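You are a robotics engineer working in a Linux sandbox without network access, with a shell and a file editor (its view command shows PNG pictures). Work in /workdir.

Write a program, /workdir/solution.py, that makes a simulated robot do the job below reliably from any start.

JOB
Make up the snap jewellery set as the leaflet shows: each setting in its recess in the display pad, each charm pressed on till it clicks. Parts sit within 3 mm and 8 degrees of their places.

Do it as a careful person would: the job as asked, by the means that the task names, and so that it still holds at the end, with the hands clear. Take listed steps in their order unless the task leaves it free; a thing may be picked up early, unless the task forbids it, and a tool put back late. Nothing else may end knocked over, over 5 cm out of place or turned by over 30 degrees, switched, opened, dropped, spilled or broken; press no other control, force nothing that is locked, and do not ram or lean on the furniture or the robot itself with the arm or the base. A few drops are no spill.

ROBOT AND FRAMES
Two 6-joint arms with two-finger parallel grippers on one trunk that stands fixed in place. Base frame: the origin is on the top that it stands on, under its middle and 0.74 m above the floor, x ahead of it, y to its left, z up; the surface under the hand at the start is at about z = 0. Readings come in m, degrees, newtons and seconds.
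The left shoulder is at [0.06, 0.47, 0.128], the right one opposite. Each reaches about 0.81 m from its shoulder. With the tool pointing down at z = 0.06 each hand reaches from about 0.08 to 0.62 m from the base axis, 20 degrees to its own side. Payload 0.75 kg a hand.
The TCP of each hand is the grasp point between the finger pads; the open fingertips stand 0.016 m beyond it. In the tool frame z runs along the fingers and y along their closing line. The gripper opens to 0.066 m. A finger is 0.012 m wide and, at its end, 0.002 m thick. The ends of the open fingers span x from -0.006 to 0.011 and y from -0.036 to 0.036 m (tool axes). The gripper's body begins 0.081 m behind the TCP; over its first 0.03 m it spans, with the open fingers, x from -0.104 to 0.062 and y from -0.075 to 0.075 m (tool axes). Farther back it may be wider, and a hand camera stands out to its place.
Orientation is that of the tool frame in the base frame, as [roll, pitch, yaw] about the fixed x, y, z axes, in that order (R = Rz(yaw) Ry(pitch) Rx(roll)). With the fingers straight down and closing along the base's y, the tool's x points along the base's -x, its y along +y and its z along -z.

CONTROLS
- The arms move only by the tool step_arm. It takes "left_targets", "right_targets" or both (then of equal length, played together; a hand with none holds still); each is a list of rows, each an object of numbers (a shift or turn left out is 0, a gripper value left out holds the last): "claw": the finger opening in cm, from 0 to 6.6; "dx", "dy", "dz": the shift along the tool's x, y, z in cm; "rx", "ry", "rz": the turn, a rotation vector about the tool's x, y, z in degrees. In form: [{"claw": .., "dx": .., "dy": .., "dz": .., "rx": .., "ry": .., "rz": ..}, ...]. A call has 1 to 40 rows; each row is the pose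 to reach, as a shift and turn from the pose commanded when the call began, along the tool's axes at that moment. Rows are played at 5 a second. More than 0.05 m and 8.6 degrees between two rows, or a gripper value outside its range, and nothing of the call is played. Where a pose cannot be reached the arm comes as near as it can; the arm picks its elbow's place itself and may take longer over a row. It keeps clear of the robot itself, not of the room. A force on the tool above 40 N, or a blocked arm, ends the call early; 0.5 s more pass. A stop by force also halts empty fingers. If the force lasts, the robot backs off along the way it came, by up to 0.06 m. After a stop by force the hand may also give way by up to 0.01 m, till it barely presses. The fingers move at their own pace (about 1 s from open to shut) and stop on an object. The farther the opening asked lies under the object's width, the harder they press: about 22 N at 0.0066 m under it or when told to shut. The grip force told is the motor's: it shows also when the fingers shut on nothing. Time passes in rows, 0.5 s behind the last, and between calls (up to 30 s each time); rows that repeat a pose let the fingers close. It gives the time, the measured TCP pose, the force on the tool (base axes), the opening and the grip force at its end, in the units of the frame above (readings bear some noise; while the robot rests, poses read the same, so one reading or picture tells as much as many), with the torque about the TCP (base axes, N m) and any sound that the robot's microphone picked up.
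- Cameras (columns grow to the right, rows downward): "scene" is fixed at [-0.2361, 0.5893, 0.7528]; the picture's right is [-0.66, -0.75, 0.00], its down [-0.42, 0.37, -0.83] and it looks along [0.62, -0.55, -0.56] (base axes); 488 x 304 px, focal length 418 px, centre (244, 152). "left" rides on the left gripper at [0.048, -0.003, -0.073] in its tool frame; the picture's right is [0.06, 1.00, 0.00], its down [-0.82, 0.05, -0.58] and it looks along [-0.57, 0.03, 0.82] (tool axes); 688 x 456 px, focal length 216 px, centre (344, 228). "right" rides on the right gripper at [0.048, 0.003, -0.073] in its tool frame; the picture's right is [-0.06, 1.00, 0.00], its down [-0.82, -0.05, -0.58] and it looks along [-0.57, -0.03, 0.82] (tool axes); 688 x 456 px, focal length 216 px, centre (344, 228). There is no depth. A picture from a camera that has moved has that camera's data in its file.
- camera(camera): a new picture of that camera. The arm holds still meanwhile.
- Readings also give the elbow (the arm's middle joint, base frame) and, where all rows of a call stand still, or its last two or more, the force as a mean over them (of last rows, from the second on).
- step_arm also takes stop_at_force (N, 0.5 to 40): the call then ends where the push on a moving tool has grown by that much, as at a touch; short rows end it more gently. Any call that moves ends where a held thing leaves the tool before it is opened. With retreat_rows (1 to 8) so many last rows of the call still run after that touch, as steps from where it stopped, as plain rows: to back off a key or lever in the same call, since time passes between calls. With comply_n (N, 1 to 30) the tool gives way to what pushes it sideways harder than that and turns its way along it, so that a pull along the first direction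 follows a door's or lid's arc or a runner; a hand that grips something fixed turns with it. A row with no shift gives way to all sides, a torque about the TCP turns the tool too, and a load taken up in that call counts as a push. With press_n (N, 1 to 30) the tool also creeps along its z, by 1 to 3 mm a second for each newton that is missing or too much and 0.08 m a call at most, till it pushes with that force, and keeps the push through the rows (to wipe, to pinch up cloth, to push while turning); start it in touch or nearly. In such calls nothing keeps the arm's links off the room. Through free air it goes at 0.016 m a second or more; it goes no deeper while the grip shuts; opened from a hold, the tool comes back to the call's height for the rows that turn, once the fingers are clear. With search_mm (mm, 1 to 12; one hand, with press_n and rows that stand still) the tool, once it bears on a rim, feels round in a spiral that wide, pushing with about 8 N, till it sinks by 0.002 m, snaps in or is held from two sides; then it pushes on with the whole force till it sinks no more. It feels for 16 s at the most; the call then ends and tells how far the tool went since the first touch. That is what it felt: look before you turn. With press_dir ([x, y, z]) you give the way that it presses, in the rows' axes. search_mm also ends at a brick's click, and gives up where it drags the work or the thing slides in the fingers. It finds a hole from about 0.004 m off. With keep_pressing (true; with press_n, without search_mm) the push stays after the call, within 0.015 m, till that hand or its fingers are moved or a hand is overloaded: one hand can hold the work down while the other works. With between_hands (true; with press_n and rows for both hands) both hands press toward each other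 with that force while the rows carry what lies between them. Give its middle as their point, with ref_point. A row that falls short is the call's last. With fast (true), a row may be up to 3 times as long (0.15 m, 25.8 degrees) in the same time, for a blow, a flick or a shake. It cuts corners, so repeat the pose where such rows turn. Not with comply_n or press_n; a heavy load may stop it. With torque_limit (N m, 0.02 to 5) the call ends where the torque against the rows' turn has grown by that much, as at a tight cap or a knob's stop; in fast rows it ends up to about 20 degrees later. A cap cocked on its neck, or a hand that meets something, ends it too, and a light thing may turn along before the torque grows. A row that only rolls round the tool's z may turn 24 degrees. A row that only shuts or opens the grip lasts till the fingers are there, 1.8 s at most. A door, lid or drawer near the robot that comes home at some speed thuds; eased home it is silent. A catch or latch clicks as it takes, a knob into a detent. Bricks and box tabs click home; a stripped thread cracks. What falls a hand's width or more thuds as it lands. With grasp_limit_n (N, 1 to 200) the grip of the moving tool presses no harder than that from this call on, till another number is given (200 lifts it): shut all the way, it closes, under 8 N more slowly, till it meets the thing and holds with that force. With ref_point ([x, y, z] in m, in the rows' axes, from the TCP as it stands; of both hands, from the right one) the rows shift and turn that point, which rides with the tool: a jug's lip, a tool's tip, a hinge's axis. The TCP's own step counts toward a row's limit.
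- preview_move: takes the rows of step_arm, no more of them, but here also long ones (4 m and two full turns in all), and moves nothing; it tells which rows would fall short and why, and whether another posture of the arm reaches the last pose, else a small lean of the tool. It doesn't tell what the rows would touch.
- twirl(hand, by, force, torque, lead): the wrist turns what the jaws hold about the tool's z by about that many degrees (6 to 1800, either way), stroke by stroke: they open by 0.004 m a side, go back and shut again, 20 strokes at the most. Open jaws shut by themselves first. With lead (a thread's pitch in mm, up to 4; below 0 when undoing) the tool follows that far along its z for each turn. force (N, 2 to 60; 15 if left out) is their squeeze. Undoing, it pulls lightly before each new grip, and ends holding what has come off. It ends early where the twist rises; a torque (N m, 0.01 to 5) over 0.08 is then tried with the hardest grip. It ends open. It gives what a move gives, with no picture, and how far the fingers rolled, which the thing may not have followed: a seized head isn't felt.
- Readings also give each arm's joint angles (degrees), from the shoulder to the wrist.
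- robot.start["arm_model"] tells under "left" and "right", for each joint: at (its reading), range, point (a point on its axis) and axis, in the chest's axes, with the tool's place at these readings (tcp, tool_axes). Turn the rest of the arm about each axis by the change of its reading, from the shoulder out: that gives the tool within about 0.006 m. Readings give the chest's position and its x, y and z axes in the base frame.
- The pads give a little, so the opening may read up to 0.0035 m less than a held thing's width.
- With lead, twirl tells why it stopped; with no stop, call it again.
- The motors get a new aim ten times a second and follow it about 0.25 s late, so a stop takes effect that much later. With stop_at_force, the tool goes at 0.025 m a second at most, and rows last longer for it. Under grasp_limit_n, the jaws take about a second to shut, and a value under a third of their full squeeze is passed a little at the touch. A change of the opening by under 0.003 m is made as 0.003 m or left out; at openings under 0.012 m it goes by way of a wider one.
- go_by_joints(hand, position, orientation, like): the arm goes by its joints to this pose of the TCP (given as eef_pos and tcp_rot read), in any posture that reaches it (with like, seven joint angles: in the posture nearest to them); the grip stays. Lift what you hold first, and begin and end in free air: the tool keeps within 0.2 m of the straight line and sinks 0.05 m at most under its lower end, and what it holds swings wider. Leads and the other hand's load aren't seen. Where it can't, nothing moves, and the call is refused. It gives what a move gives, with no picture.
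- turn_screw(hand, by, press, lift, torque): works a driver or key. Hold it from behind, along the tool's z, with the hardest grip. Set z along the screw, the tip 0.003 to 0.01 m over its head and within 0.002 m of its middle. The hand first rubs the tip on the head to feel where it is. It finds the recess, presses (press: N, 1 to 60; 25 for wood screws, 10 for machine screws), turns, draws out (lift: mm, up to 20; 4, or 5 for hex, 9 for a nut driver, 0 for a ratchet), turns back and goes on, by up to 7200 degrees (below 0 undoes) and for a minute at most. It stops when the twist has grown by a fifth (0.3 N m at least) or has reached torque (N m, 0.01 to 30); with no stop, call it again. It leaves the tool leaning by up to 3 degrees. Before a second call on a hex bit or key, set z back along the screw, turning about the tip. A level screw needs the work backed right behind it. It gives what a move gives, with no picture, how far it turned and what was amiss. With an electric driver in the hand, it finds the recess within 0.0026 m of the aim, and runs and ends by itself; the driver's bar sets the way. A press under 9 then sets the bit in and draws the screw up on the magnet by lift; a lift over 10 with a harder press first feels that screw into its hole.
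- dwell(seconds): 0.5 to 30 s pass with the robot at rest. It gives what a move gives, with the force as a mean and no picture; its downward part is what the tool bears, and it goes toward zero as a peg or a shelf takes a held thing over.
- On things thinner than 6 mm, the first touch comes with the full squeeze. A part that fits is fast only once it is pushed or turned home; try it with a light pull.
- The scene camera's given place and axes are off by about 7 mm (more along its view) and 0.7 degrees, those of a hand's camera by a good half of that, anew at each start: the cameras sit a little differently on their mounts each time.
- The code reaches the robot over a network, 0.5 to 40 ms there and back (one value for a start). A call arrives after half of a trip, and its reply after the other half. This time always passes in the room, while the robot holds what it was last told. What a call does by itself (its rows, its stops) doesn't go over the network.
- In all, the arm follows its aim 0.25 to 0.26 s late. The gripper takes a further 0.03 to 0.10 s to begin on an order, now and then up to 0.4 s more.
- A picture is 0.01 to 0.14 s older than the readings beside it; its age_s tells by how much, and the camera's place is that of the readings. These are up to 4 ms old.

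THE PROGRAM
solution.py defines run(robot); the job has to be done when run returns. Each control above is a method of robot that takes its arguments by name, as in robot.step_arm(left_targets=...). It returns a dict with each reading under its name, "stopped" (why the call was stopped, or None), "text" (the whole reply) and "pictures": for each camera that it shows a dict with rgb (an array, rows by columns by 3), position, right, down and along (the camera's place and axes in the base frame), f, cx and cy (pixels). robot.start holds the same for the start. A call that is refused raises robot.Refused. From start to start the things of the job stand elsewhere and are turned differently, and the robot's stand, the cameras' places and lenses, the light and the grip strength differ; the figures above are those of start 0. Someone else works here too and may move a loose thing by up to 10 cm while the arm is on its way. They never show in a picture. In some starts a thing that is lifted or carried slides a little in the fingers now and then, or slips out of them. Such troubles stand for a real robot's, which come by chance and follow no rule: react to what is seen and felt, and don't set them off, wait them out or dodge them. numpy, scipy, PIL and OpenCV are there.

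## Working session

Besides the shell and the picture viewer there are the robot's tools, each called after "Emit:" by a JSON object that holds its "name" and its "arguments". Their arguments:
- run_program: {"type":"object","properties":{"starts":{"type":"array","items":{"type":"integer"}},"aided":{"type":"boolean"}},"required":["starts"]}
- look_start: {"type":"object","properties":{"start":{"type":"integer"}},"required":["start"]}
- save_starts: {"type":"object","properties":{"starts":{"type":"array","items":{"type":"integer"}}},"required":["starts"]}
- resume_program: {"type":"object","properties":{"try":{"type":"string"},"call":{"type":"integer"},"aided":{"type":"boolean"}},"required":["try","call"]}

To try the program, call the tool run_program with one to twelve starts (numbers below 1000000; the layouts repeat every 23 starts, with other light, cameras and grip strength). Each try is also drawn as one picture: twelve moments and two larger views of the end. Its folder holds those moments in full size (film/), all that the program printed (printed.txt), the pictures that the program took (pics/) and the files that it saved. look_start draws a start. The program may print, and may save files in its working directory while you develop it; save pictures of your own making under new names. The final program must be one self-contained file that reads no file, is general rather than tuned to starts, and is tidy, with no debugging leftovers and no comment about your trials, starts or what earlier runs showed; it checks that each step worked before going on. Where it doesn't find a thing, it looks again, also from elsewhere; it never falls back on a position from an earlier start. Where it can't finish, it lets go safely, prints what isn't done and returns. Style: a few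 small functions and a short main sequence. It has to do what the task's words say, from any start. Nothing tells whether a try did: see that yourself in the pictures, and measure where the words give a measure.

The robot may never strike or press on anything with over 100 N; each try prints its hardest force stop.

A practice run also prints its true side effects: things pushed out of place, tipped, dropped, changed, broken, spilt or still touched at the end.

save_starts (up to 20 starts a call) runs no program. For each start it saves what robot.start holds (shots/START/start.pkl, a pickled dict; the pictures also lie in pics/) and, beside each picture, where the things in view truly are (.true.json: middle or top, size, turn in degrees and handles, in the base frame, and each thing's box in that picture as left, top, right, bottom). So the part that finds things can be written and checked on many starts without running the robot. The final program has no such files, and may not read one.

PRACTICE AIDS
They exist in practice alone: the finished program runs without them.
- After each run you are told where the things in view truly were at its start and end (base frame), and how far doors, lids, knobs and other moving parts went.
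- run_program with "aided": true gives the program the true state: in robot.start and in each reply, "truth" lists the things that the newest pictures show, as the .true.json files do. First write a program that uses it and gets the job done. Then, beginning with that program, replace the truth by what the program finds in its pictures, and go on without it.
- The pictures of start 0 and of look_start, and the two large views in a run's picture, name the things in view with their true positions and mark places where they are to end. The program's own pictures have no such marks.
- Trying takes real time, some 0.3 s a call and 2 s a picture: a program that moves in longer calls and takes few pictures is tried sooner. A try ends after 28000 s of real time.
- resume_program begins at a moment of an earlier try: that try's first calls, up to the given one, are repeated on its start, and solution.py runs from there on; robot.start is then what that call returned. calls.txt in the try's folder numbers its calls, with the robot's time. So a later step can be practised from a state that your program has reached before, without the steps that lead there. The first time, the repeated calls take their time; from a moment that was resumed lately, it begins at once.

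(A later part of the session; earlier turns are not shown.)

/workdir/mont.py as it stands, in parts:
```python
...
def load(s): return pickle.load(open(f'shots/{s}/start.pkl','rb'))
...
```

View /workdir/v/scenes0.png

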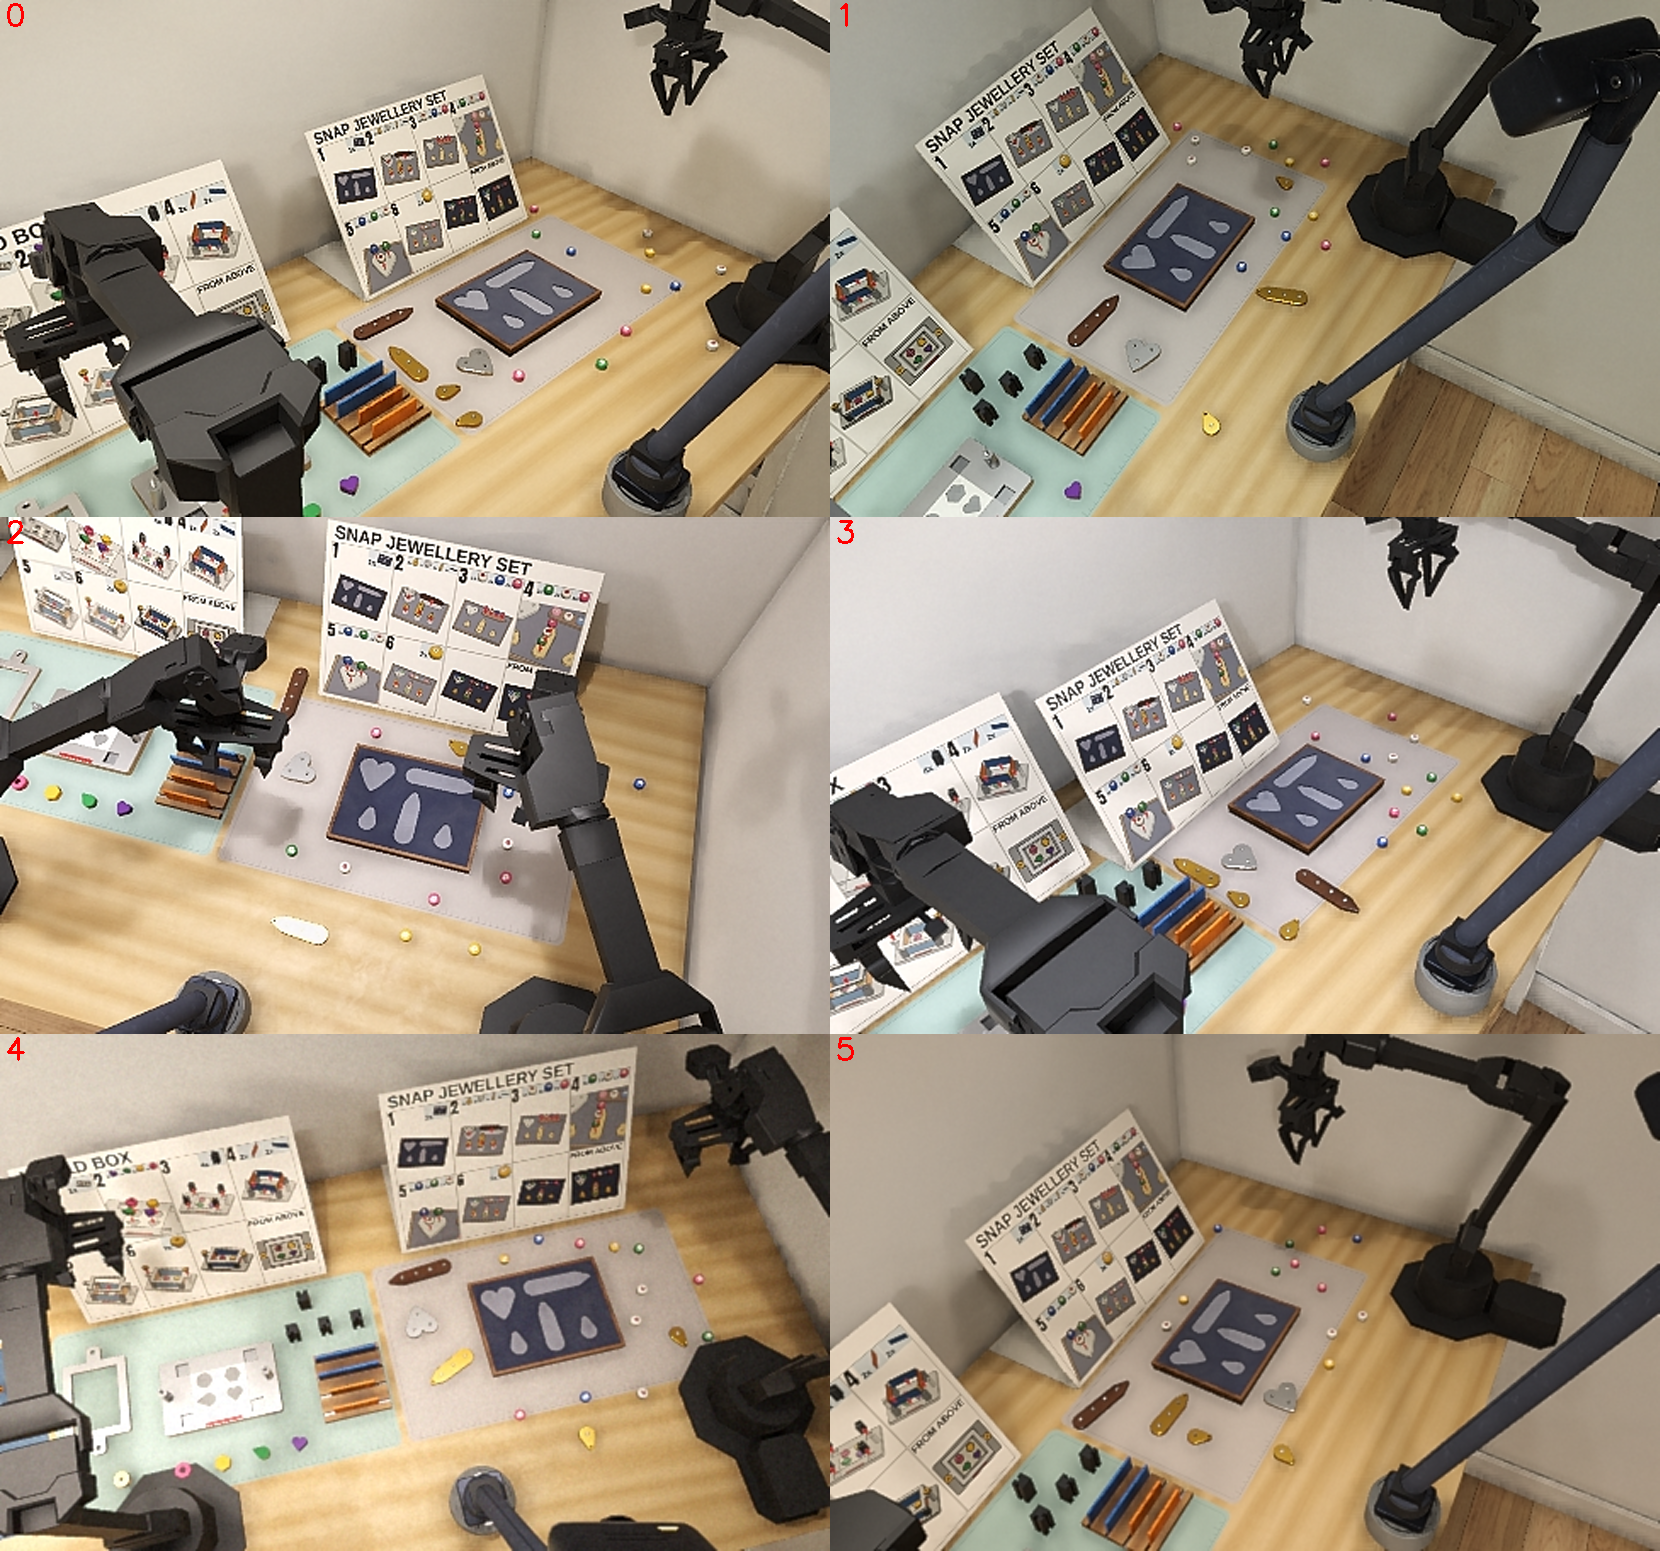

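View /workdir/v/scenes1.png

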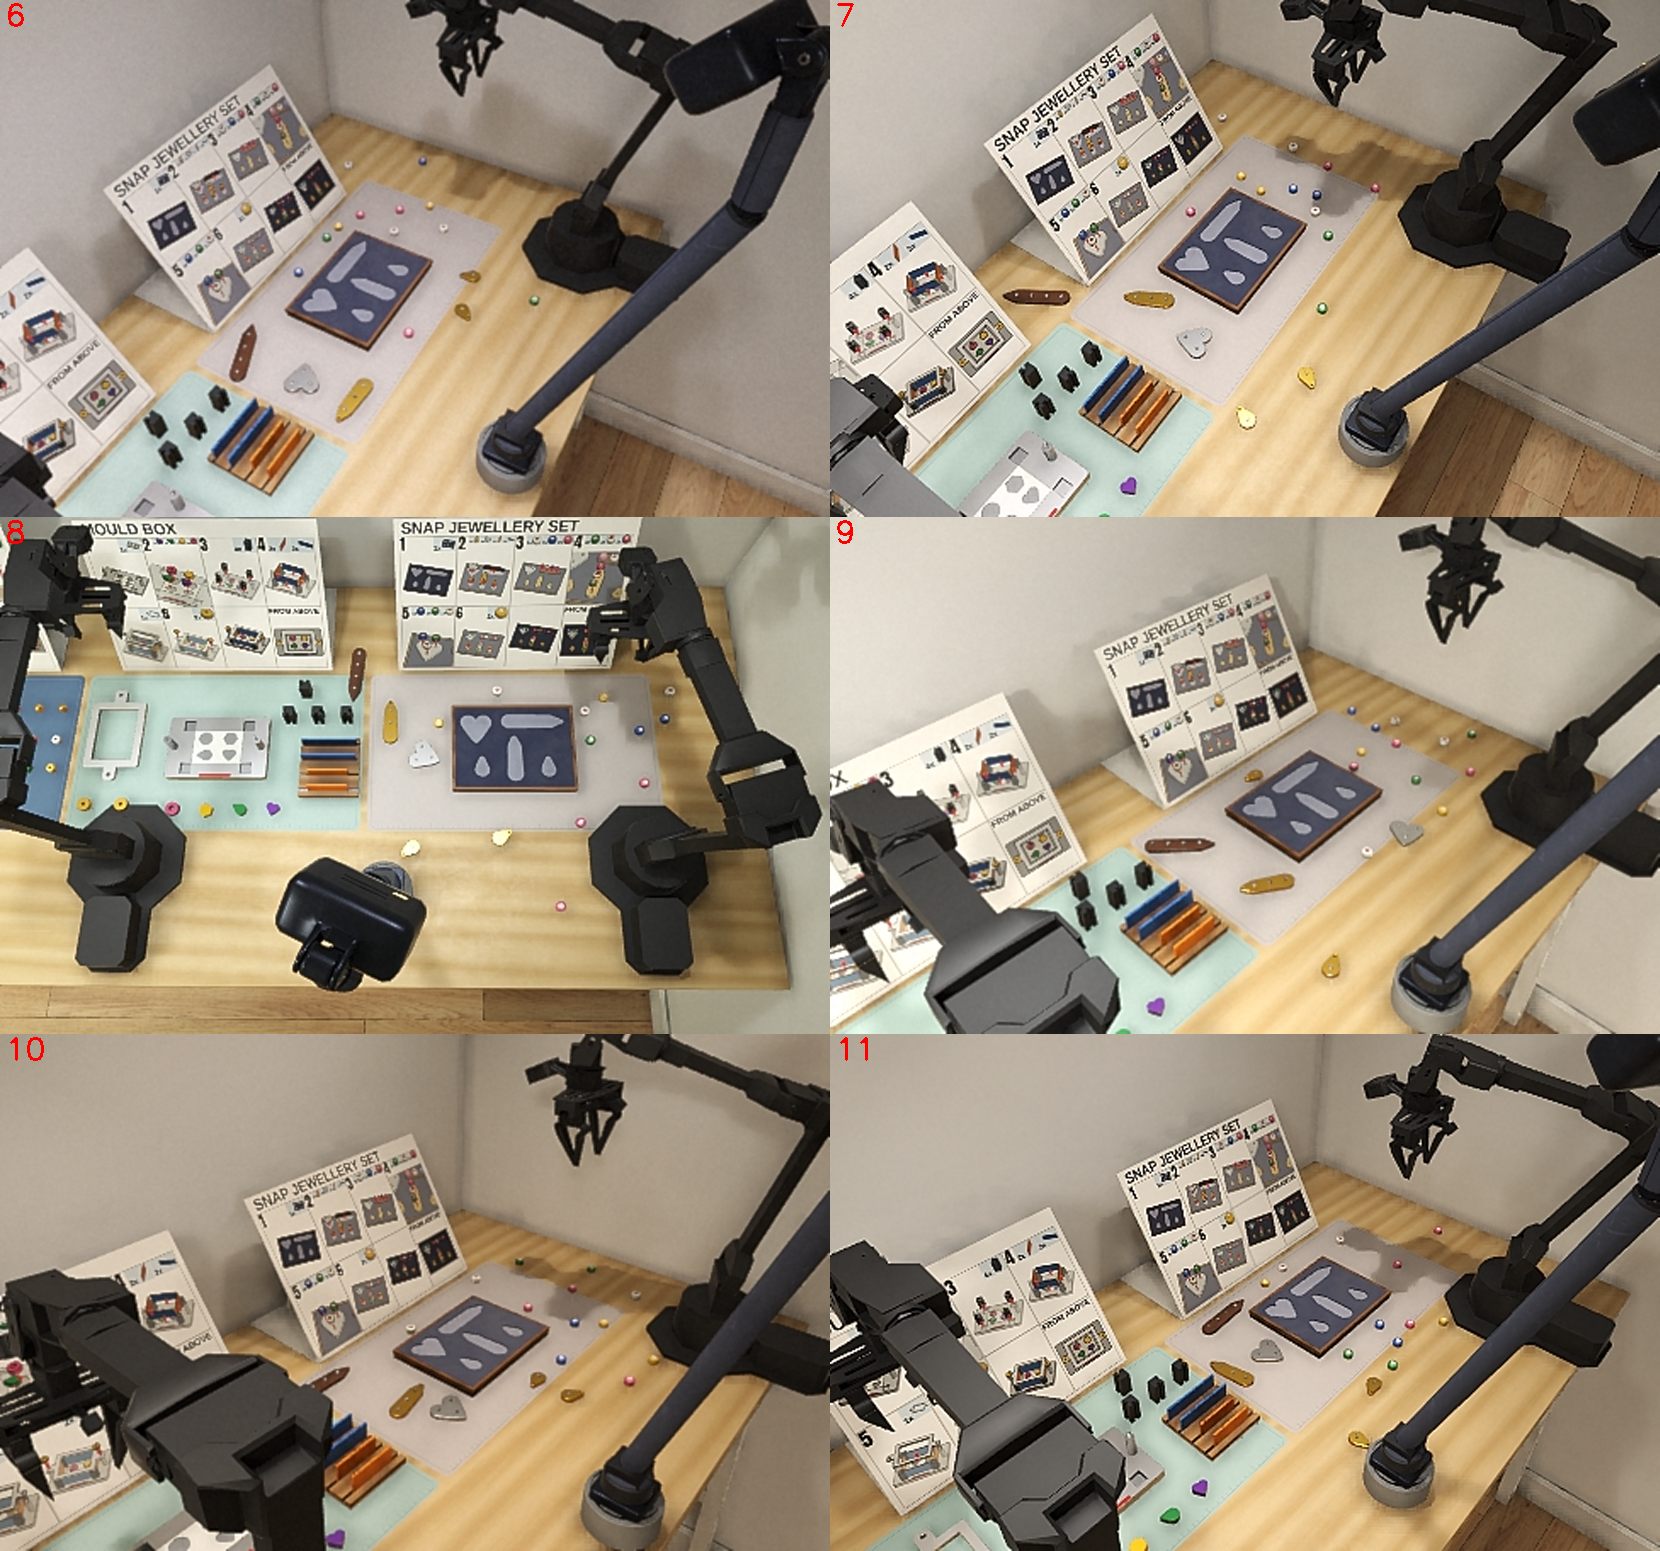

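View /workdir/v/scenes2.png

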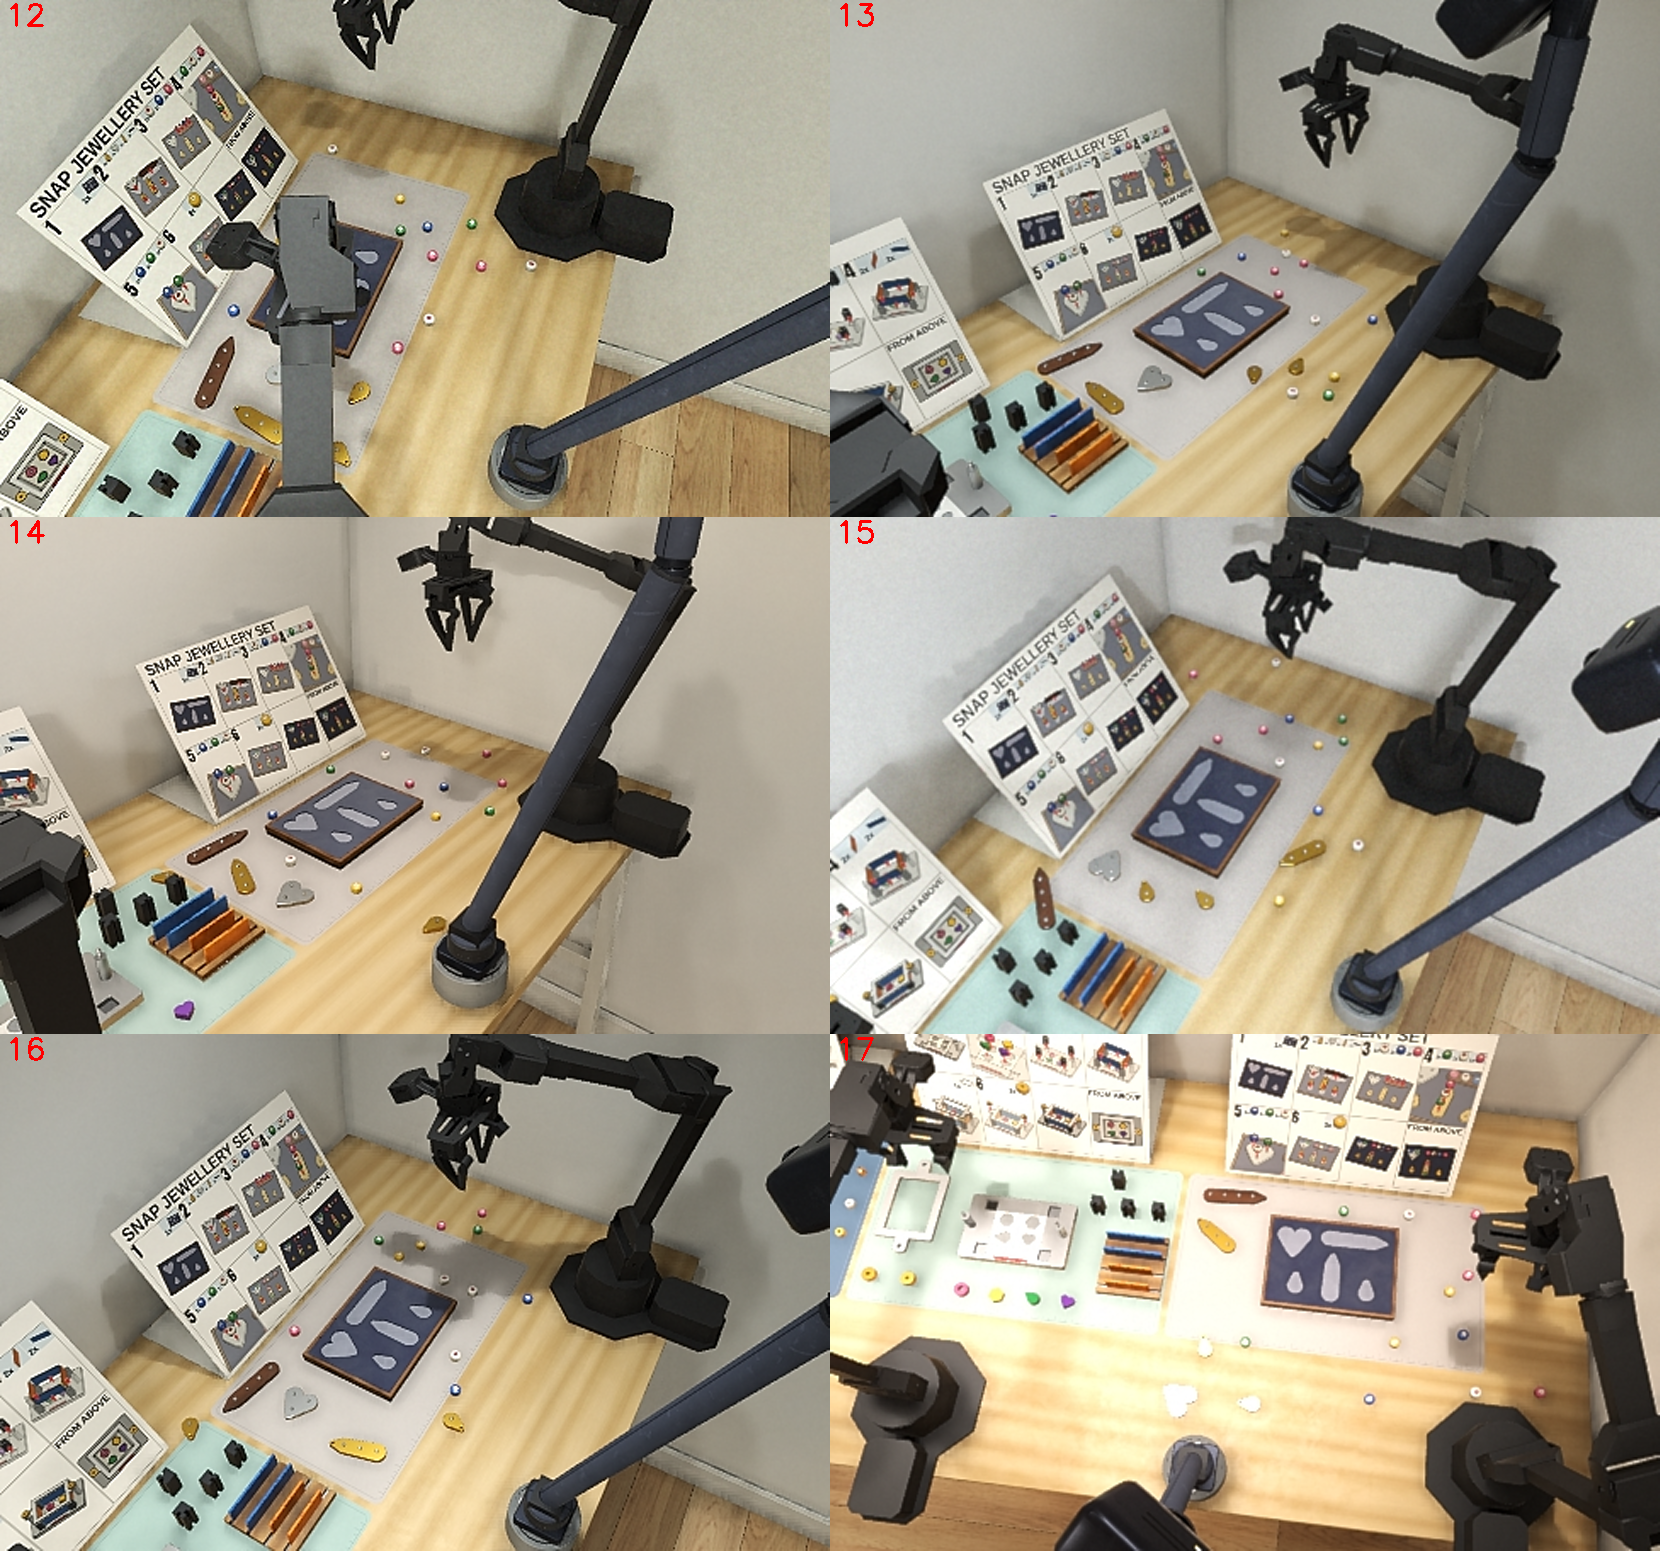

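View /workdir/v/scenes3.png

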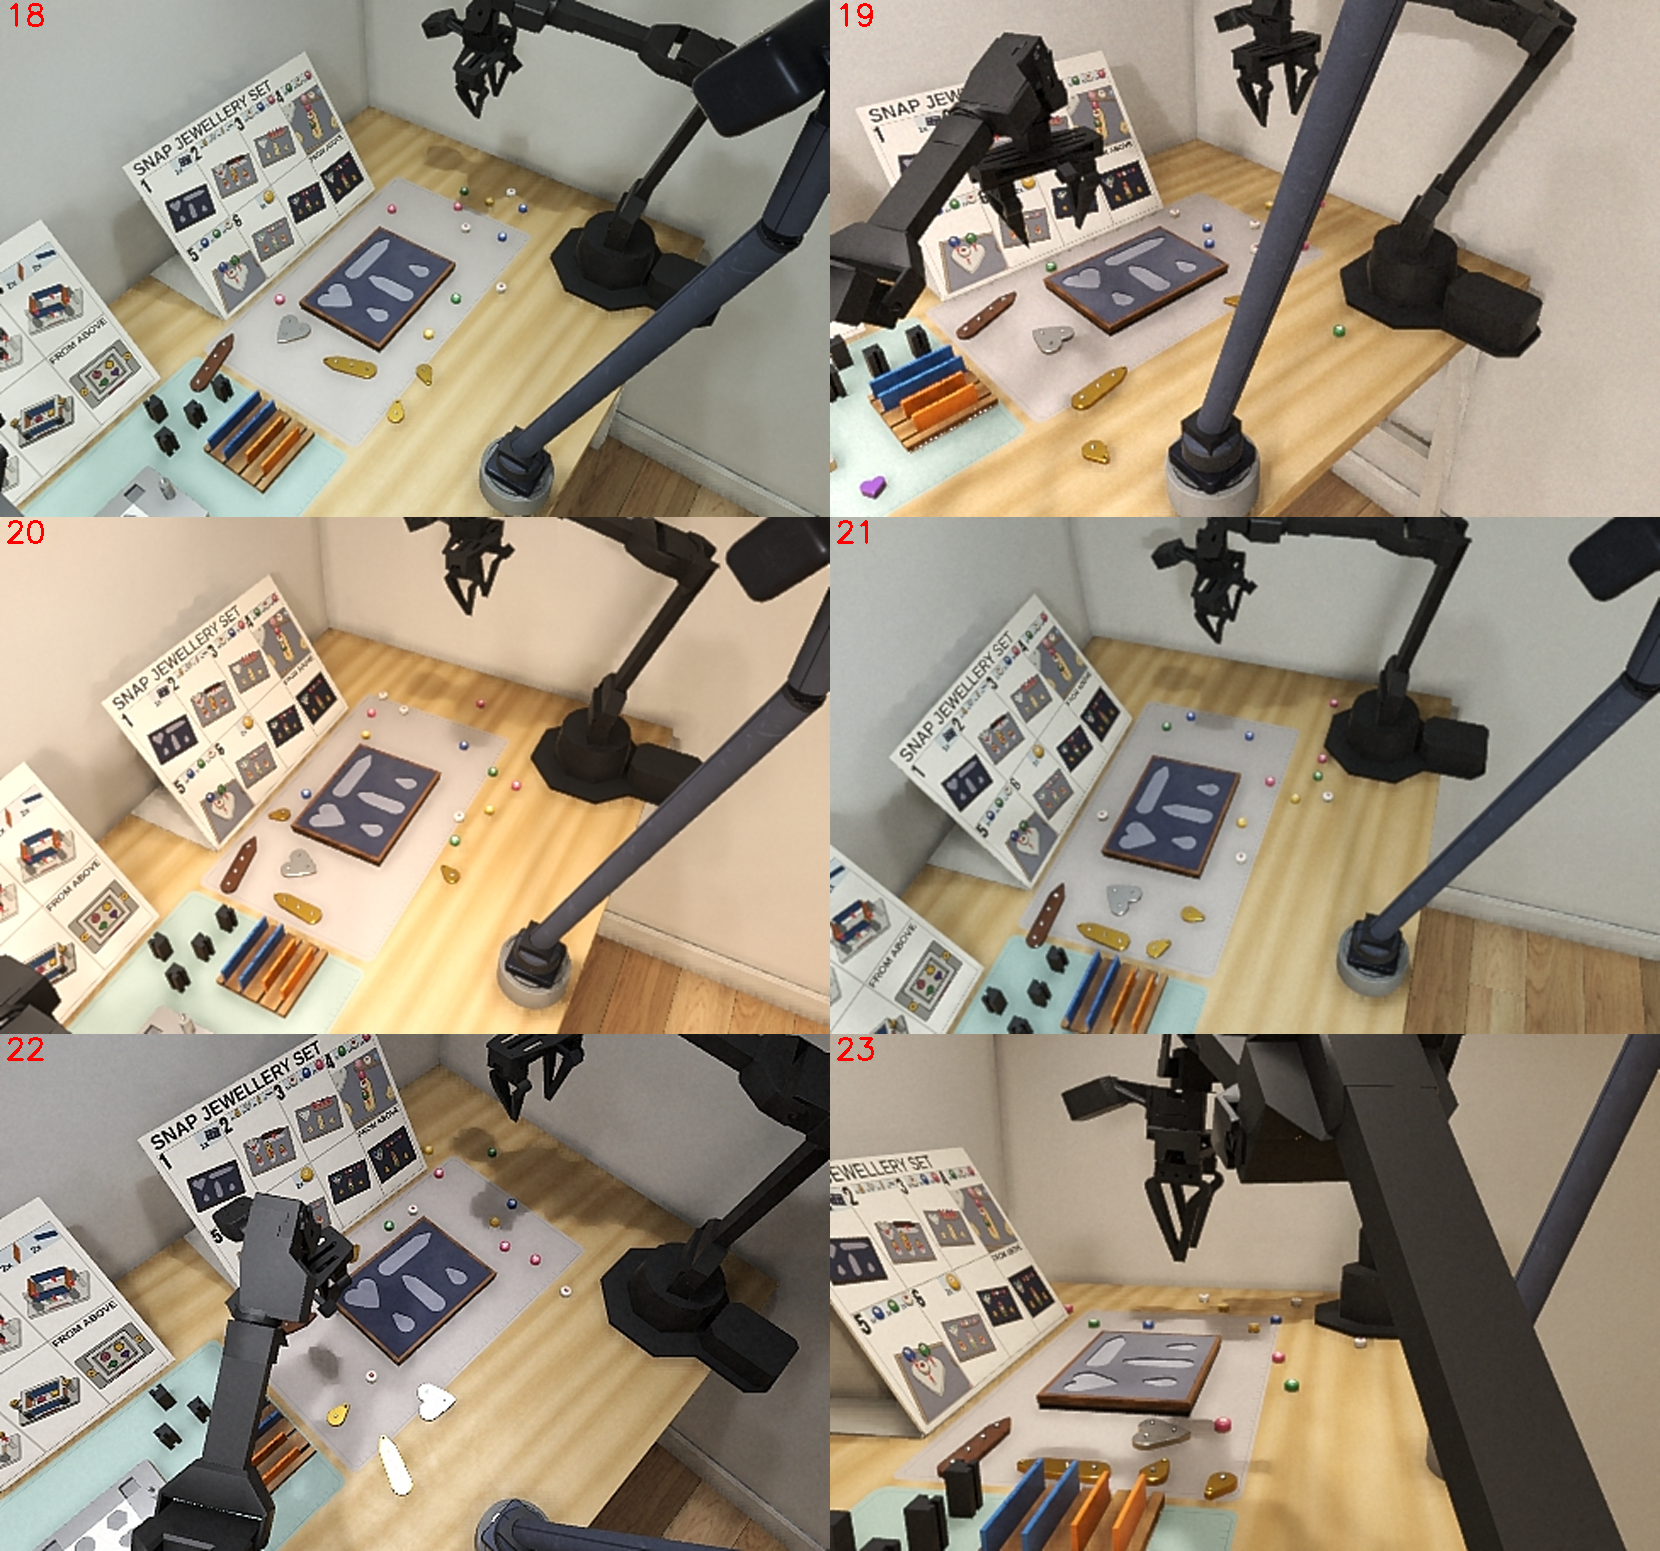

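```bash
cd /workdir; cat > lay.py <<'E'
import pickle,json,numpy as np
for s in range(26):
    d=pickle.load(open(f'shots/{s}/start.pkl','rb'))
    t=json.load(open(f'shots/{s}/pics/000_scene.true.json'))['things']
    names={}
    for f in ('scene','right','left'):
        for x in json.load(open(f'shots/{s}/pics/000_{f}.true.json'))['things']:
            names[(x['name'],tuple(x['centre']))]=x
    am=d['arm_model']
    print(s,len(names),'shR',am['right']['point'][1],'shL',am['left']['point'][1],'chest',d['chest position'],'R',d['right_eef_pos'],'L',d['left_eef_pos'],'f',d['pictures']['right']['f'],d['pictures']['right']['rgb'].shape,d['pictures']['scene']['rgb'].shape)
    print('    ',' '.join(f"{x['name'].split()[0]}({x['centre'][0]:.2f},{x['centre'][1]:.2f}"+(f",{x['yaw']:.0f})" if 'charm' not in x['name'] else ')') for x in names.values()))
E
python3 lay.py
```

```text
0 16 shR [0.06, -0.47, 0.0] shL [0.06, 0.47, 0.0] chest [0.0, 0.0, 0.1281] R [0.3112, -0.4595, 0.3161] L [0.3945, 0.4691, 0.2023] f 216.5 (456, 688, 3) (304, 488, 3)
     hair(0.48,0.02,-94) long(0.38,0.06,-93) heart(0.31,-0.02,-88) drop(0.24,0.07,-23) drop(0.30,0.05,165) pink(0.21,-0.26) white(0.10,-0.33) blue(0.41,-0.38) pink(0.56,-0.45) green(0.50,-0.37) white(0.20,-0.54) pink(0.25,-0.05) blue(0.22,-0.43) green(0.18,-0.17) white(0.35,-0.54) yellow(0.31,-0.49)
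1 16 shR [0.06, -0.47, 0.0] shL [0.06, 0.47, 0.0] chest [0.0, 0.0002, 0.1278] R [0.3034, -0.3805, 0.2786] L [0.3959, 0.4685, 0.2712] f 216.5 (456, 688, 3) (304, 488, 3)
     hair(0.41,0.02,-95) long(0.17,-0.18,-70) heart(0.30,0.04,-165) drop(0.15,0.08,-123) drop(0.29,-0.42,-104) pink(0.15,-0.32) white(0.40,-0.46) blue(0.26,-0.20) pink(0.25,-0.51) green(0.27,-0.34) white(0.48,-0.38) pink(0.56,-0.45) blue(0.22,-0.30) green(0.36,-0.50) white(0.50,-0.43) yellow(0.20,-0.37)
2 16 shR [0.06, -0.47, 0.0] shL [0.06, 0.47, 0.0] chest [-0.0, 0.0, 0.1281] R [0.2918, -0.3472, 0.2796] L [0.2872, 0.0152, 0.2324] f 216.5 (456, 688, 3) (304, 488, 3)
     hair(0.53,0.07,-177) long(0.14,-0.08,-2) heart(0.39,0.01,-145) drop(0.48,0.16,3) drop(0.50,-0.24,-22) pink(0.24,-0.26) white(0.35,-0.35) blue(0.44,-0.34) pink(0.49,-0.10) green(0.26,-0.03) white(0.45,-0.45) pink(0.30,-0.36) blue(0.51,-0.54) green(0.48,-0.36) white(0.25,-0.12) yellow(0.17,-0.23)
3 16 shR [0.06, -0.47, 0.0] shL [0.06, 0.47, 0.0] chest [0.0001, 0.0001, 0.1281] R [0.3439, -0.4318, 0.3097] L [0.3943, 0.4703, 0.2021] f 216.5 (456, 688, 3) (304, 488, 3)
     hair(0.22,-0.03,177) long(0.40,0.07,-86) heart(0.36,0.00,-90) drop(0.22,0.07,-175) drop(0.32,0.07,-85) pink(0.24,-0.25) white(0.56,-0.44) blue(0.36,-0.35) pink(0.39,-0.50) green(0.18,-0.24) white(0.32,-0.38) pink(0.47,-0.35) blue(0.21,-0.17) green(0.23,-0.38) white(0.32,-0.46) yellow(0.17,-0.35)
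4 16 shR [0.06, -0.47, 0.0] shL [0.06, 0.47, 0.0] chest [-0.0001, 0.0001, 0.1281] R [0.3627, -0.4188, 0.2725] L [0.3958, 0.471, 0.2651] f 216.5 (456, 688, 3) (304, 488, 3)
     hair(0.40,0.00,95) long(0.22,-0.01,26) heart(0.32,0.02,95) drop(0.06,-0.20,89) drop(0.18,-0.40,104) pink(0.12,-0.10) white(0.11,-0.31) blue(0.12,-0.21) pink(0.28,-0.48) green(0.36,-0.39) white(0.23,-0.34) pink(0.40,-0.29) blue(0.42,-0.22) green(0.18,-0.45) white(0.28,-0.37) yellow(0.37,-0.35)
5 16 shR [0.06, -0.47, 0.0] shL [0.06, 0.47, 0.0] chest [0.0001, 0.0001, 0.1279] R [0.356, -0.439, 0.2601] L [0.3959, 0.4686, 0.254] f 216.5 (456, 688, 3) (304, 488, 3)
     hair(0.49,0.03,-102) long(0.38,-0.01,175) heart(0.23,-0.11,-121) drop(0.19,-0.02,70) drop(0.32,0.01,113) pink(0.35,-0.54) white(0.19,-0.35) blue(0.27,-0.55) pink(0.28,-0.38) green(0.38,-0.38) white(0.22,-0.28) pink(0.35,-0.42) blue(0.54,-0.45) green(0.39,-0.47) white(0.49,-0.16) yellow(0.20,-0.21)
6 16 shR [0.06, -0.47, 0.0] shL [0.06, 0.47, 0.0] chest [0.0, 0.0, 0.128] R [0.3129, -0.4713, 0.3045] L [0.3948, 0.4683, 0.2023] f 216.5 (456, 688, 3) (304, 488, 3)
     hair(0.47,0.03,-66) long(0.26,0.02,-2) heart(0.35,0.03,26) drop(0.19,-0.23,56) drop(0.21,-0.31,-70) pink(0.25,-0.14) white(0.40,-0.35) blue(0.46,-0.57) pink(0.42,-0.41) green(0.09,-0.31) white(0.59,-0.48) blue(0.50,-0.17) white(0.32,-0.40) yellow(0.37,-0.45) moulding(0.38,0.37,-90) mould(0.64,0.37,-90)
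7 16 shR [0.06, -0.47, 0.0] shL [0.06, 0.47, 0.0] chest [-0.0001, -0.0001, 0.128] R [0.2792, -0.3726, 0.289] L [0.396, 0.4707, 0.2827] f 216.5 (456, 688, 3) (304, 488, 3)
     hair(0.60,0.09,31) long(0.44,-0.01,-64) heart(0.32,0.01,105) drop(0.17,0.08,-112) drop(0.13,-0.03,55) pink(0.49,-0.22) white(0.60,-0.47) blue(0.36,-0.38) pink(0.23,-0.47) green(0.17,-0.16) white(0.30,-0.35) pink(0.34,-0.47) blue(0.32,-0.39) green(0.25,-0.31) white(0.42,-0.48) yellow(0.47,-0.35)
8 16 shR [0.06, -0.47, 0.0] shL [0.06, 0.47, 0.0] chest [-0.0001, -0.0, 0.128] R [0.3449, -0.3881, 0.2425] L [0.3955, 0.4693, 0.2363] f 216.5 (456, 688, 3) (304, 488, 3)
     hair(0.43,0.07,175) long(0.33,-0.00,-89) heart(0.26,-0.07,-22) drop(0.08,-0.04,38) drop(0.10,-0.21,-148) pink(0.13,-0.36) white(0.40,-0.21) blue(0.31,-0.48) pink(-0.02,-0.31) green(0.29,-0.39) white(0.35,-0.38) pink(0.21,-0.48) blue(0.34,-0.53) green(0.53,-0.54) white(0.40,-0.55) yellow(0.38,-0.42)
9 16 shR [0.06, -0.47, 0.0] shL [0.06, 0.47, 0.0] chest [-0.0, -0.0001, 0.128] R [0.257, -0.3878, 0.3229] L [0.3943, 0.4685, 0.2016] f 216.5 (456, 688, 3) (304, 488, 3)
     hair(0.46,0.04,-134) long(0.30,-0.00,-32) heart(0.20,-0.25,-153) drop(0.13,0.05,-156) drop(0.50,-0.18,-10) pink(0.36,-0.45) white(0.22,-0.17) blue(0.42,-0.47) pink(0.21,-0.47) green(0.27,-0.38) white(0.40,-0.51) pink(0.38,-0.33) blue(0.49,-0.48) green(0.27,-0.58) white(0.29,-0.52) yellow(0.19,-0.34)
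10 16 shR [0.06, -0.47, 0.0] shL [0.06, 0.47, 0.0] chest [-0.0001, -0.0, 0.128] R [0.2915, -0.3655, 0.3297] L [0.3945, 0.4688, 0.2019] f 216.5 (456, 688, 3) (304, 488, 3)
     hair(0.50,0.06,-94) long(0.36,-0.00,-170) heart(0.29,-0.03,-91) drop(0.23,-0.17,9) drop(0.17,-0.18,144) pink(0.36,-0.35) white(0.49,-0.15) blue(0.27,-0.36) pink(0.33,-0.46) green(0.48,-0.49) white(0.23,-0.52) pink(0.12,-0.27) blue(0.23,-0.25) green(0.34,-0.56) white(0.50,-0.37) yellow(0.23,-0.39)
11 16 shR [0.06, -0.47, 0.0] shL [0.06, 0.47, 0.0] chest [0.0001, 0.0002, 0.1281] R [0.256, -0.3926, 0.2818] L [0.3958, 0.4699, 0.2742] f 216.5 (456, 688, 3) (304, 488, 3)
     hair(0.44,-0.09,-86) long(0.33,0.01,-80) heart(0.31,-0.07,-80) drop(0.08,-0.02,92) drop(0.13,-0.13,20) pink(0.17,-0.31) white(0.43,-0.44) blue(0.16,-0.25) pink(0.28,-0.61) green(0.13,-0.20) white(0.46,-0.28) pink(0.28,-0.45) blue(0.21,-0.27) green(0.21,-0.16) white(0.58,-0.51) yellow(0.12,-0.36)
12 16 shR [0.06, -0.47, 0.0] shL [0.06, 0.47, 0.0] chest [-0.0, -0.0001, 0.1279] R [0.3719, -0.4202, 0.3008] L [0.2873, -0.0035, 0.2086] f 216.5 (456, 688, 3) (304, 488, 3)
     hair(0.47,0.01,-82) long(0.37,0.06,-100) heart(0.36,-0.02,-103) drop(0.24,0.07,63) drop(0.25,-0.03,-22) pink(0.23,-0.12) white(0.07,-0.34) blue(0.26,-0.35) pink(0.15,-0.31) green(0.19,-0.39) white(0.20,-0.18) pink(0.23,-0.30) blue(0.49,-0.09) green(0.30,-0.33) white(0.50,-0.47) yellow(0.49,-0.24)
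13 16 shR [0.06, -0.47, 0.0] shL [0.06, 0.47, 0.0] chest [-0.0, -0.0001, 0.128] R [0.3021, -0.4384, 0.2745] L [0.3962, 0.4711, 0.2669] f 216.5 (456, 688, 3) (304, 488, 3)
     hair(0.50,0.04,-104) long(0.38,0.06,-93) heart(0.35,-0.01,176) drop(0.19,-0.20,-164) drop(0.23,-0.13,35) pink(0.34,-0.33) white(0.16,-0.14) blue(0.16,-0.38) pink(0.36,-0.45) white(0.41,-0.45) pink(0.39,-0.39) blue(0.47,-0.38) green(0.11,-0.17) white(0.24,-0.31) yellow(0.13,-0.21) yellow(0.46,-0.51)
14 16 shR [0.06, -0.47, 0.0] shL [0.06, 0.47, 0.0] chest [-0.0001, 0.0, 0.1281] R [0.2708, -0.3654, 0.3158] L [0.3942, 0.471, 0.2017] f 216.5 (456, 688, 3) (304, 488, 3)
     hair(0.49,0.00,-96) long(0.40,0.04,-119) heart(0.30,0.02,176) drop(0.09,-0.05,-16) drop(0.50,0.11,-49) pink(0.35,-0.35) white(0.46,-0.41) blue(0.29,-0.38) pink(0.30,-0.54) green(0.18,-0.36) white(0.37,-0.04) pink(0.21,-0.46) green(0.51,-0.30) white(0.41,-0.48) yellow(0.25,-0.29) yellow(0.24,-0.05)
15 16 shR [0.06, -0.47, 0.0] shL [0.06, 0.47, 0.0] chest [0.0002, 0.0, 0.128] R [0.3166, -0.3895, 0.266] L [0.3955, 0.471, 0.2596] f 216.5 (456, 688, 3) (304, 488, 3)
     hair(0.52,0.09,-44) long(0.19,-0.18,-34) heart(0.47,-0.01,3) drop(0.29,-0.03,-110) drop(0.38,0.00,-135) pink(0.58,-0.48) white(0.11,-0.24) blue(0.20,-0.28) pink(0.38,-0.41) green(0.23,-0.45) white(0.31,-0.35) pink(0.45,-0.34) blue(0.35,-0.46) green(0.26,-0.51) yellow(0.27,-0.42) yellow(0.18,-0.08)
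16 16 shR [0.06, -0.47, 0.0] shL [0.06, 0.47, 0.0] chest [-0.0001, -0.0001, 0.1281] R [0.2866, -0.3051, 0.3144] L [0.3942, 0.4712, 0.2018] f 216.5 (456, 688, 3) (304, 488, 3)
     hair(0.50,0.02,81) long(0.29,0.03,-73) heart(0.42,0.01,179) drop(0.18,-0.09,74) drop(0.54,0.12,43) pink(0.51,-0.11) white(0.24,-0.20) blue(0.18,-0.38) green(0.50,-0.38) white(0.28,-0.35) pink(0.36,-0.54) blue(0.21,-0.14) green(0.34,-0.50) white(0.34,-0.35) yellow(0.44,-0.36) yellow(0.42,-0.40)
17 16 shR [0.06, -0.47, 0.0] shL [0.06, 0.47, 0.0] chest [-0.0001, -0.0, 0.1281] R [0.2605, -0.3907, 0.3264] L [0.3942, 0.4692, 0.2014] f 216.5 (456, 688, 3) (304, 488, 3)
     hair(0.49,-0.00,-86) long(0.41,0.02,-36) heart(0.11,0.05,150) drop(0.12,-0.07,0) drop(0.20,0.01,-75) pink(0.39,-0.43) white(0.50,-0.32) blue(0.15,-0.27) pink(0.19,-0.55) green(0.22,-0.05) white(0.18,-0.45) pink(0.51,-0.44) blue(0.28,-0.42) green(0.49,-0.20) white(0.43,-0.57) yellow(0.35,-0.40)
18 16 shR [0.06, -0.47, 0.0] shL [0.06, 0.47, 0.0] chest [0.0001, -0.0001, 0.128] R [0.3341, -0.4457, 0.2666] L [0.396, 0.4683, 0.26] f 216.5 (456, 688, 3) (304, 488, 3)
     hair(0.50,0.09,-75) long(0.31,-0.02,-71) heart(0.44,-0.02,178) drop(0.20,0.00,-152) drop(0.20,-0.08,54) pink(0.50,-0.07) white(0.33,-0.40) blue(0.27,-0.52) pink(0.38,-0.45) green(0.25,-0.24) white(0.31,-0.55) pink(0.48,-0.37) blue(0.26,-0.42) green(0.39,-0.50) white(0.20,-0.31) yellow(0.33,-0.50)
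19 16 shR [0.06, -0.47, 0.0] shL [0.06, 0.47, 0.0] chest [-0.0001, -0.0001, 0.1279] R [0.2771, -0.3968, 0.2533] L [0.2876, -0.0087, 0.2091] f 216.5 (456, 688, 3) (304, 488, 3)
     hair(0.45,0.02,-69) long(0.21,-0.00,-172) heart(0.35,-0.01,111) drop(0.13,0.06,95) drop(0.22,-0.26,-50) pink(0.33,-0.58) white(0.30,-0.38) blue(0.41,-0.37) pink(0.26,-0.34) green(0.07,-0.31) white(0.36,-0.44) pink(0.25,-0.45) blue(0.37,-0.34) green(0.50,-0.11) white(0.49,-0.36) yellow(0.39,-0.51)
20 16 shR [0.06, -0.47, 0.0] shL [0.06, 0.47, 0.0] chest [0.0001, -0.0002, 0.1279] R [0.2836, -0.3949, 0.3314] L [0.3941, 0.4689, 0.2018] f 216.5 (456, 688, 3) (304, 488, 3)
     hair(0.49,0.03,-77) long(0.36,0.05,-94) heart(0.40,-0.02,-87) drop(0.18,-0.11,-116) drop(0.50,-0.09,-55) pink(0.49,-0.40) white(0.50,-0.46) blue(0.29,-0.40) pink(0.16,-0.34) green(0.20,-0.18) white(0.44,-0.44) pink(0.31,-0.53) blue(0.48,-0.15) green(0.21,-0.36) white(0.22,-0.23) yellow(0.47,-0.34)
21 16 shR [0.06, -0.47, 0.0] shL [0.06, 0.47, 0.0] chest [-0.0001, -0.0001, 0.1281] R [0.3524, -0.4217, 0.2488] L [0.3955, 0.471, 0.2416] f 216.5 (456, 688, 3) (304, 488, 3)
     hair(0.49,0.06,-87) long(0.40,0.07,-95) heart(0.40,-0.01,68) drop(0.31,0.06,136) drop(0.28,-0.01,87) pink(0.24,-0.31) white(0.49,-0.15) blue(0.30,-0.41) green(0.15,-0.35) white(0.24,-0.13) blue(0.43,-0.44) green(0.47,-0.40) white(0.13,-0.30) yellow(0.26,-0.20) yellow(0.18,-0.28) moulding(0.38,0.37,-90)
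22 16 shR [0.06, -0.47, 0.0] shL [0.06, 0.47, 0.0] chest [-0.0, -0.0001, 0.1281] R [0.3422, -0.3743, 0.3096] L [0.3518, 0.0263, 0.2095] f 216.5 (456, 688, 3) (304, 488, 3)
     hair(0.47,0.01,-108) long(0.19,0.04,-112) heart(0.21,-0.07,-40) drop(0.30,0.04,-176) drop(0.50,-0.17,-162) pink(0.52,-0.40) white(0.49,-0.31) blue(0.37,-0.45) pink(0.27,-0.38) green(0.49,-0.25) white(0.31,-0.03) pink(0.32,-0.36) blue(0.50,-0.11) green(0.48,-0.52) white(0.19,-0.36) yellow(0.37,-0.39)
23 16 shR [0.06, -0.47, 0.0] shL [0.06, 0.47, 0.0] chest [-0.0001, -0.0001, 0.128] R [0.2776, -0.3458, 0.3384] L [0.2871, -0.004, 0.2092] f 216.5 (456, 688, 3) (304, 488, 3)
     hair(0.48,0.02,-94) long(0.38,0.06,-93) heart(0.31,-0.02,-88) drop(0.24,0.07,-23) drop(0.30,0.05,165) pink(0.21,-0.26) white(0.10,-0.33) blue(0.41,-0.38) pink(0.56,-0.45) green(0.50,-0.37) white(0.20,-0.54) pink(0.25,-0.05) blue(0.22,-0.43) green(0.18,-0.17) white(0.35,-0.54) yellow(0.31,-0.49)
24 16 shR [0.06, -0.47, 0.0] shL [0.06, 0.47, 0.0] chest [-0.0, 0.0001, 0.128] R [0.3123, -0.3466, 0.3105] L [0.2874, -0.0077, 0.2092] f 216.5 (456, 688, 3) (304, 488, 3)
     hair(0.41,0.02,-94) long(0.17,-0.18,-70) heart(0.30,0.04,-165) drop(0.15,0.08,-123) drop(0.29,-0.42,-104) pink(0.15,-0.32) white(0.40,-0.46) blue(0.26,-0.20) pink(0.25,-0.51) green(0.27,-0.34) white(0.48,-0.38) pink(0.56,-0.45) blue(0.22,-0.30) green(0.36,-0.50) white(0.50,-0.43) yellow(0.20,-0.37)
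25 16 shR [0.06, -0.47, 0.0] shL [0.06, 0.47, 0.0] chest [-0.0, 0.0001, 0.128] R [0.3974, -0.4139, 0.2845] L [0.2873, -0.0039, 0.2087] f 216.5 (456, 688, 3) (304, 488, 3)
     hair(0.53,0.07,-178) long(0.14,-0.08,-2) heart(0.39,0.01,-145) drop(0.48,0.16,3) drop(0.50,-0.24,-22) pink(0.24,-0.26) white(0.35,-0.35) blue(0.44,-0.34) pink(0.49,-0.10) green(0.26,-0.03) white(0.45,-0.45) pink(0.30,-0.36) blue(0.51,-0.54) green(0.48,-0.36) white(0.25,-0.12) yellow(0.17,-0.23)
```

```bash
cd /workdir; cat > solution.py <<'E'
import numpy as np, pickle, time
from scipy.spatial.transform import Rotation as Rot
def run(robot):
    log=[]
    def show(tag,r):
        print('==',tag); print(r['text']); print(list(r.keys()), list(r.get('pictures',{}).keys()))
        log.append((tag,r))
    def goto(p,o):
        try:
            r=robot.go_by_joints(hand='right',position=p,orientation=o); show(('go',p,o),r)
        except robot.Refused as e:
            print('refused',p,o,e); return
        r=robot.camera(camera='right'); show('cam',r)
    goto([0.30,-0.25,0.25],[180,0,180])
    goto([0.36,-0.22,0.12],[180,0,180])
    goto([0.28,-0.22,0.10],[180,0,180])
    r=robot.step_arm(right_targets=[{'dx':-1},{'dx':-2}]); show('step',r)
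    for y in (-0.12,-0.23,-0.34):
        goto([0.50,y,0.18],[180,30,180])
    for y in (-0.12,-0.23,-0.34):
        goto([0.47,y,0.10],[180,30,180])
    goto([0.30,-0.25,0.25],[180,0,180])
    pickle.dump(log,open('log.pkl','wb'))
E
```

```text
(no output)
```

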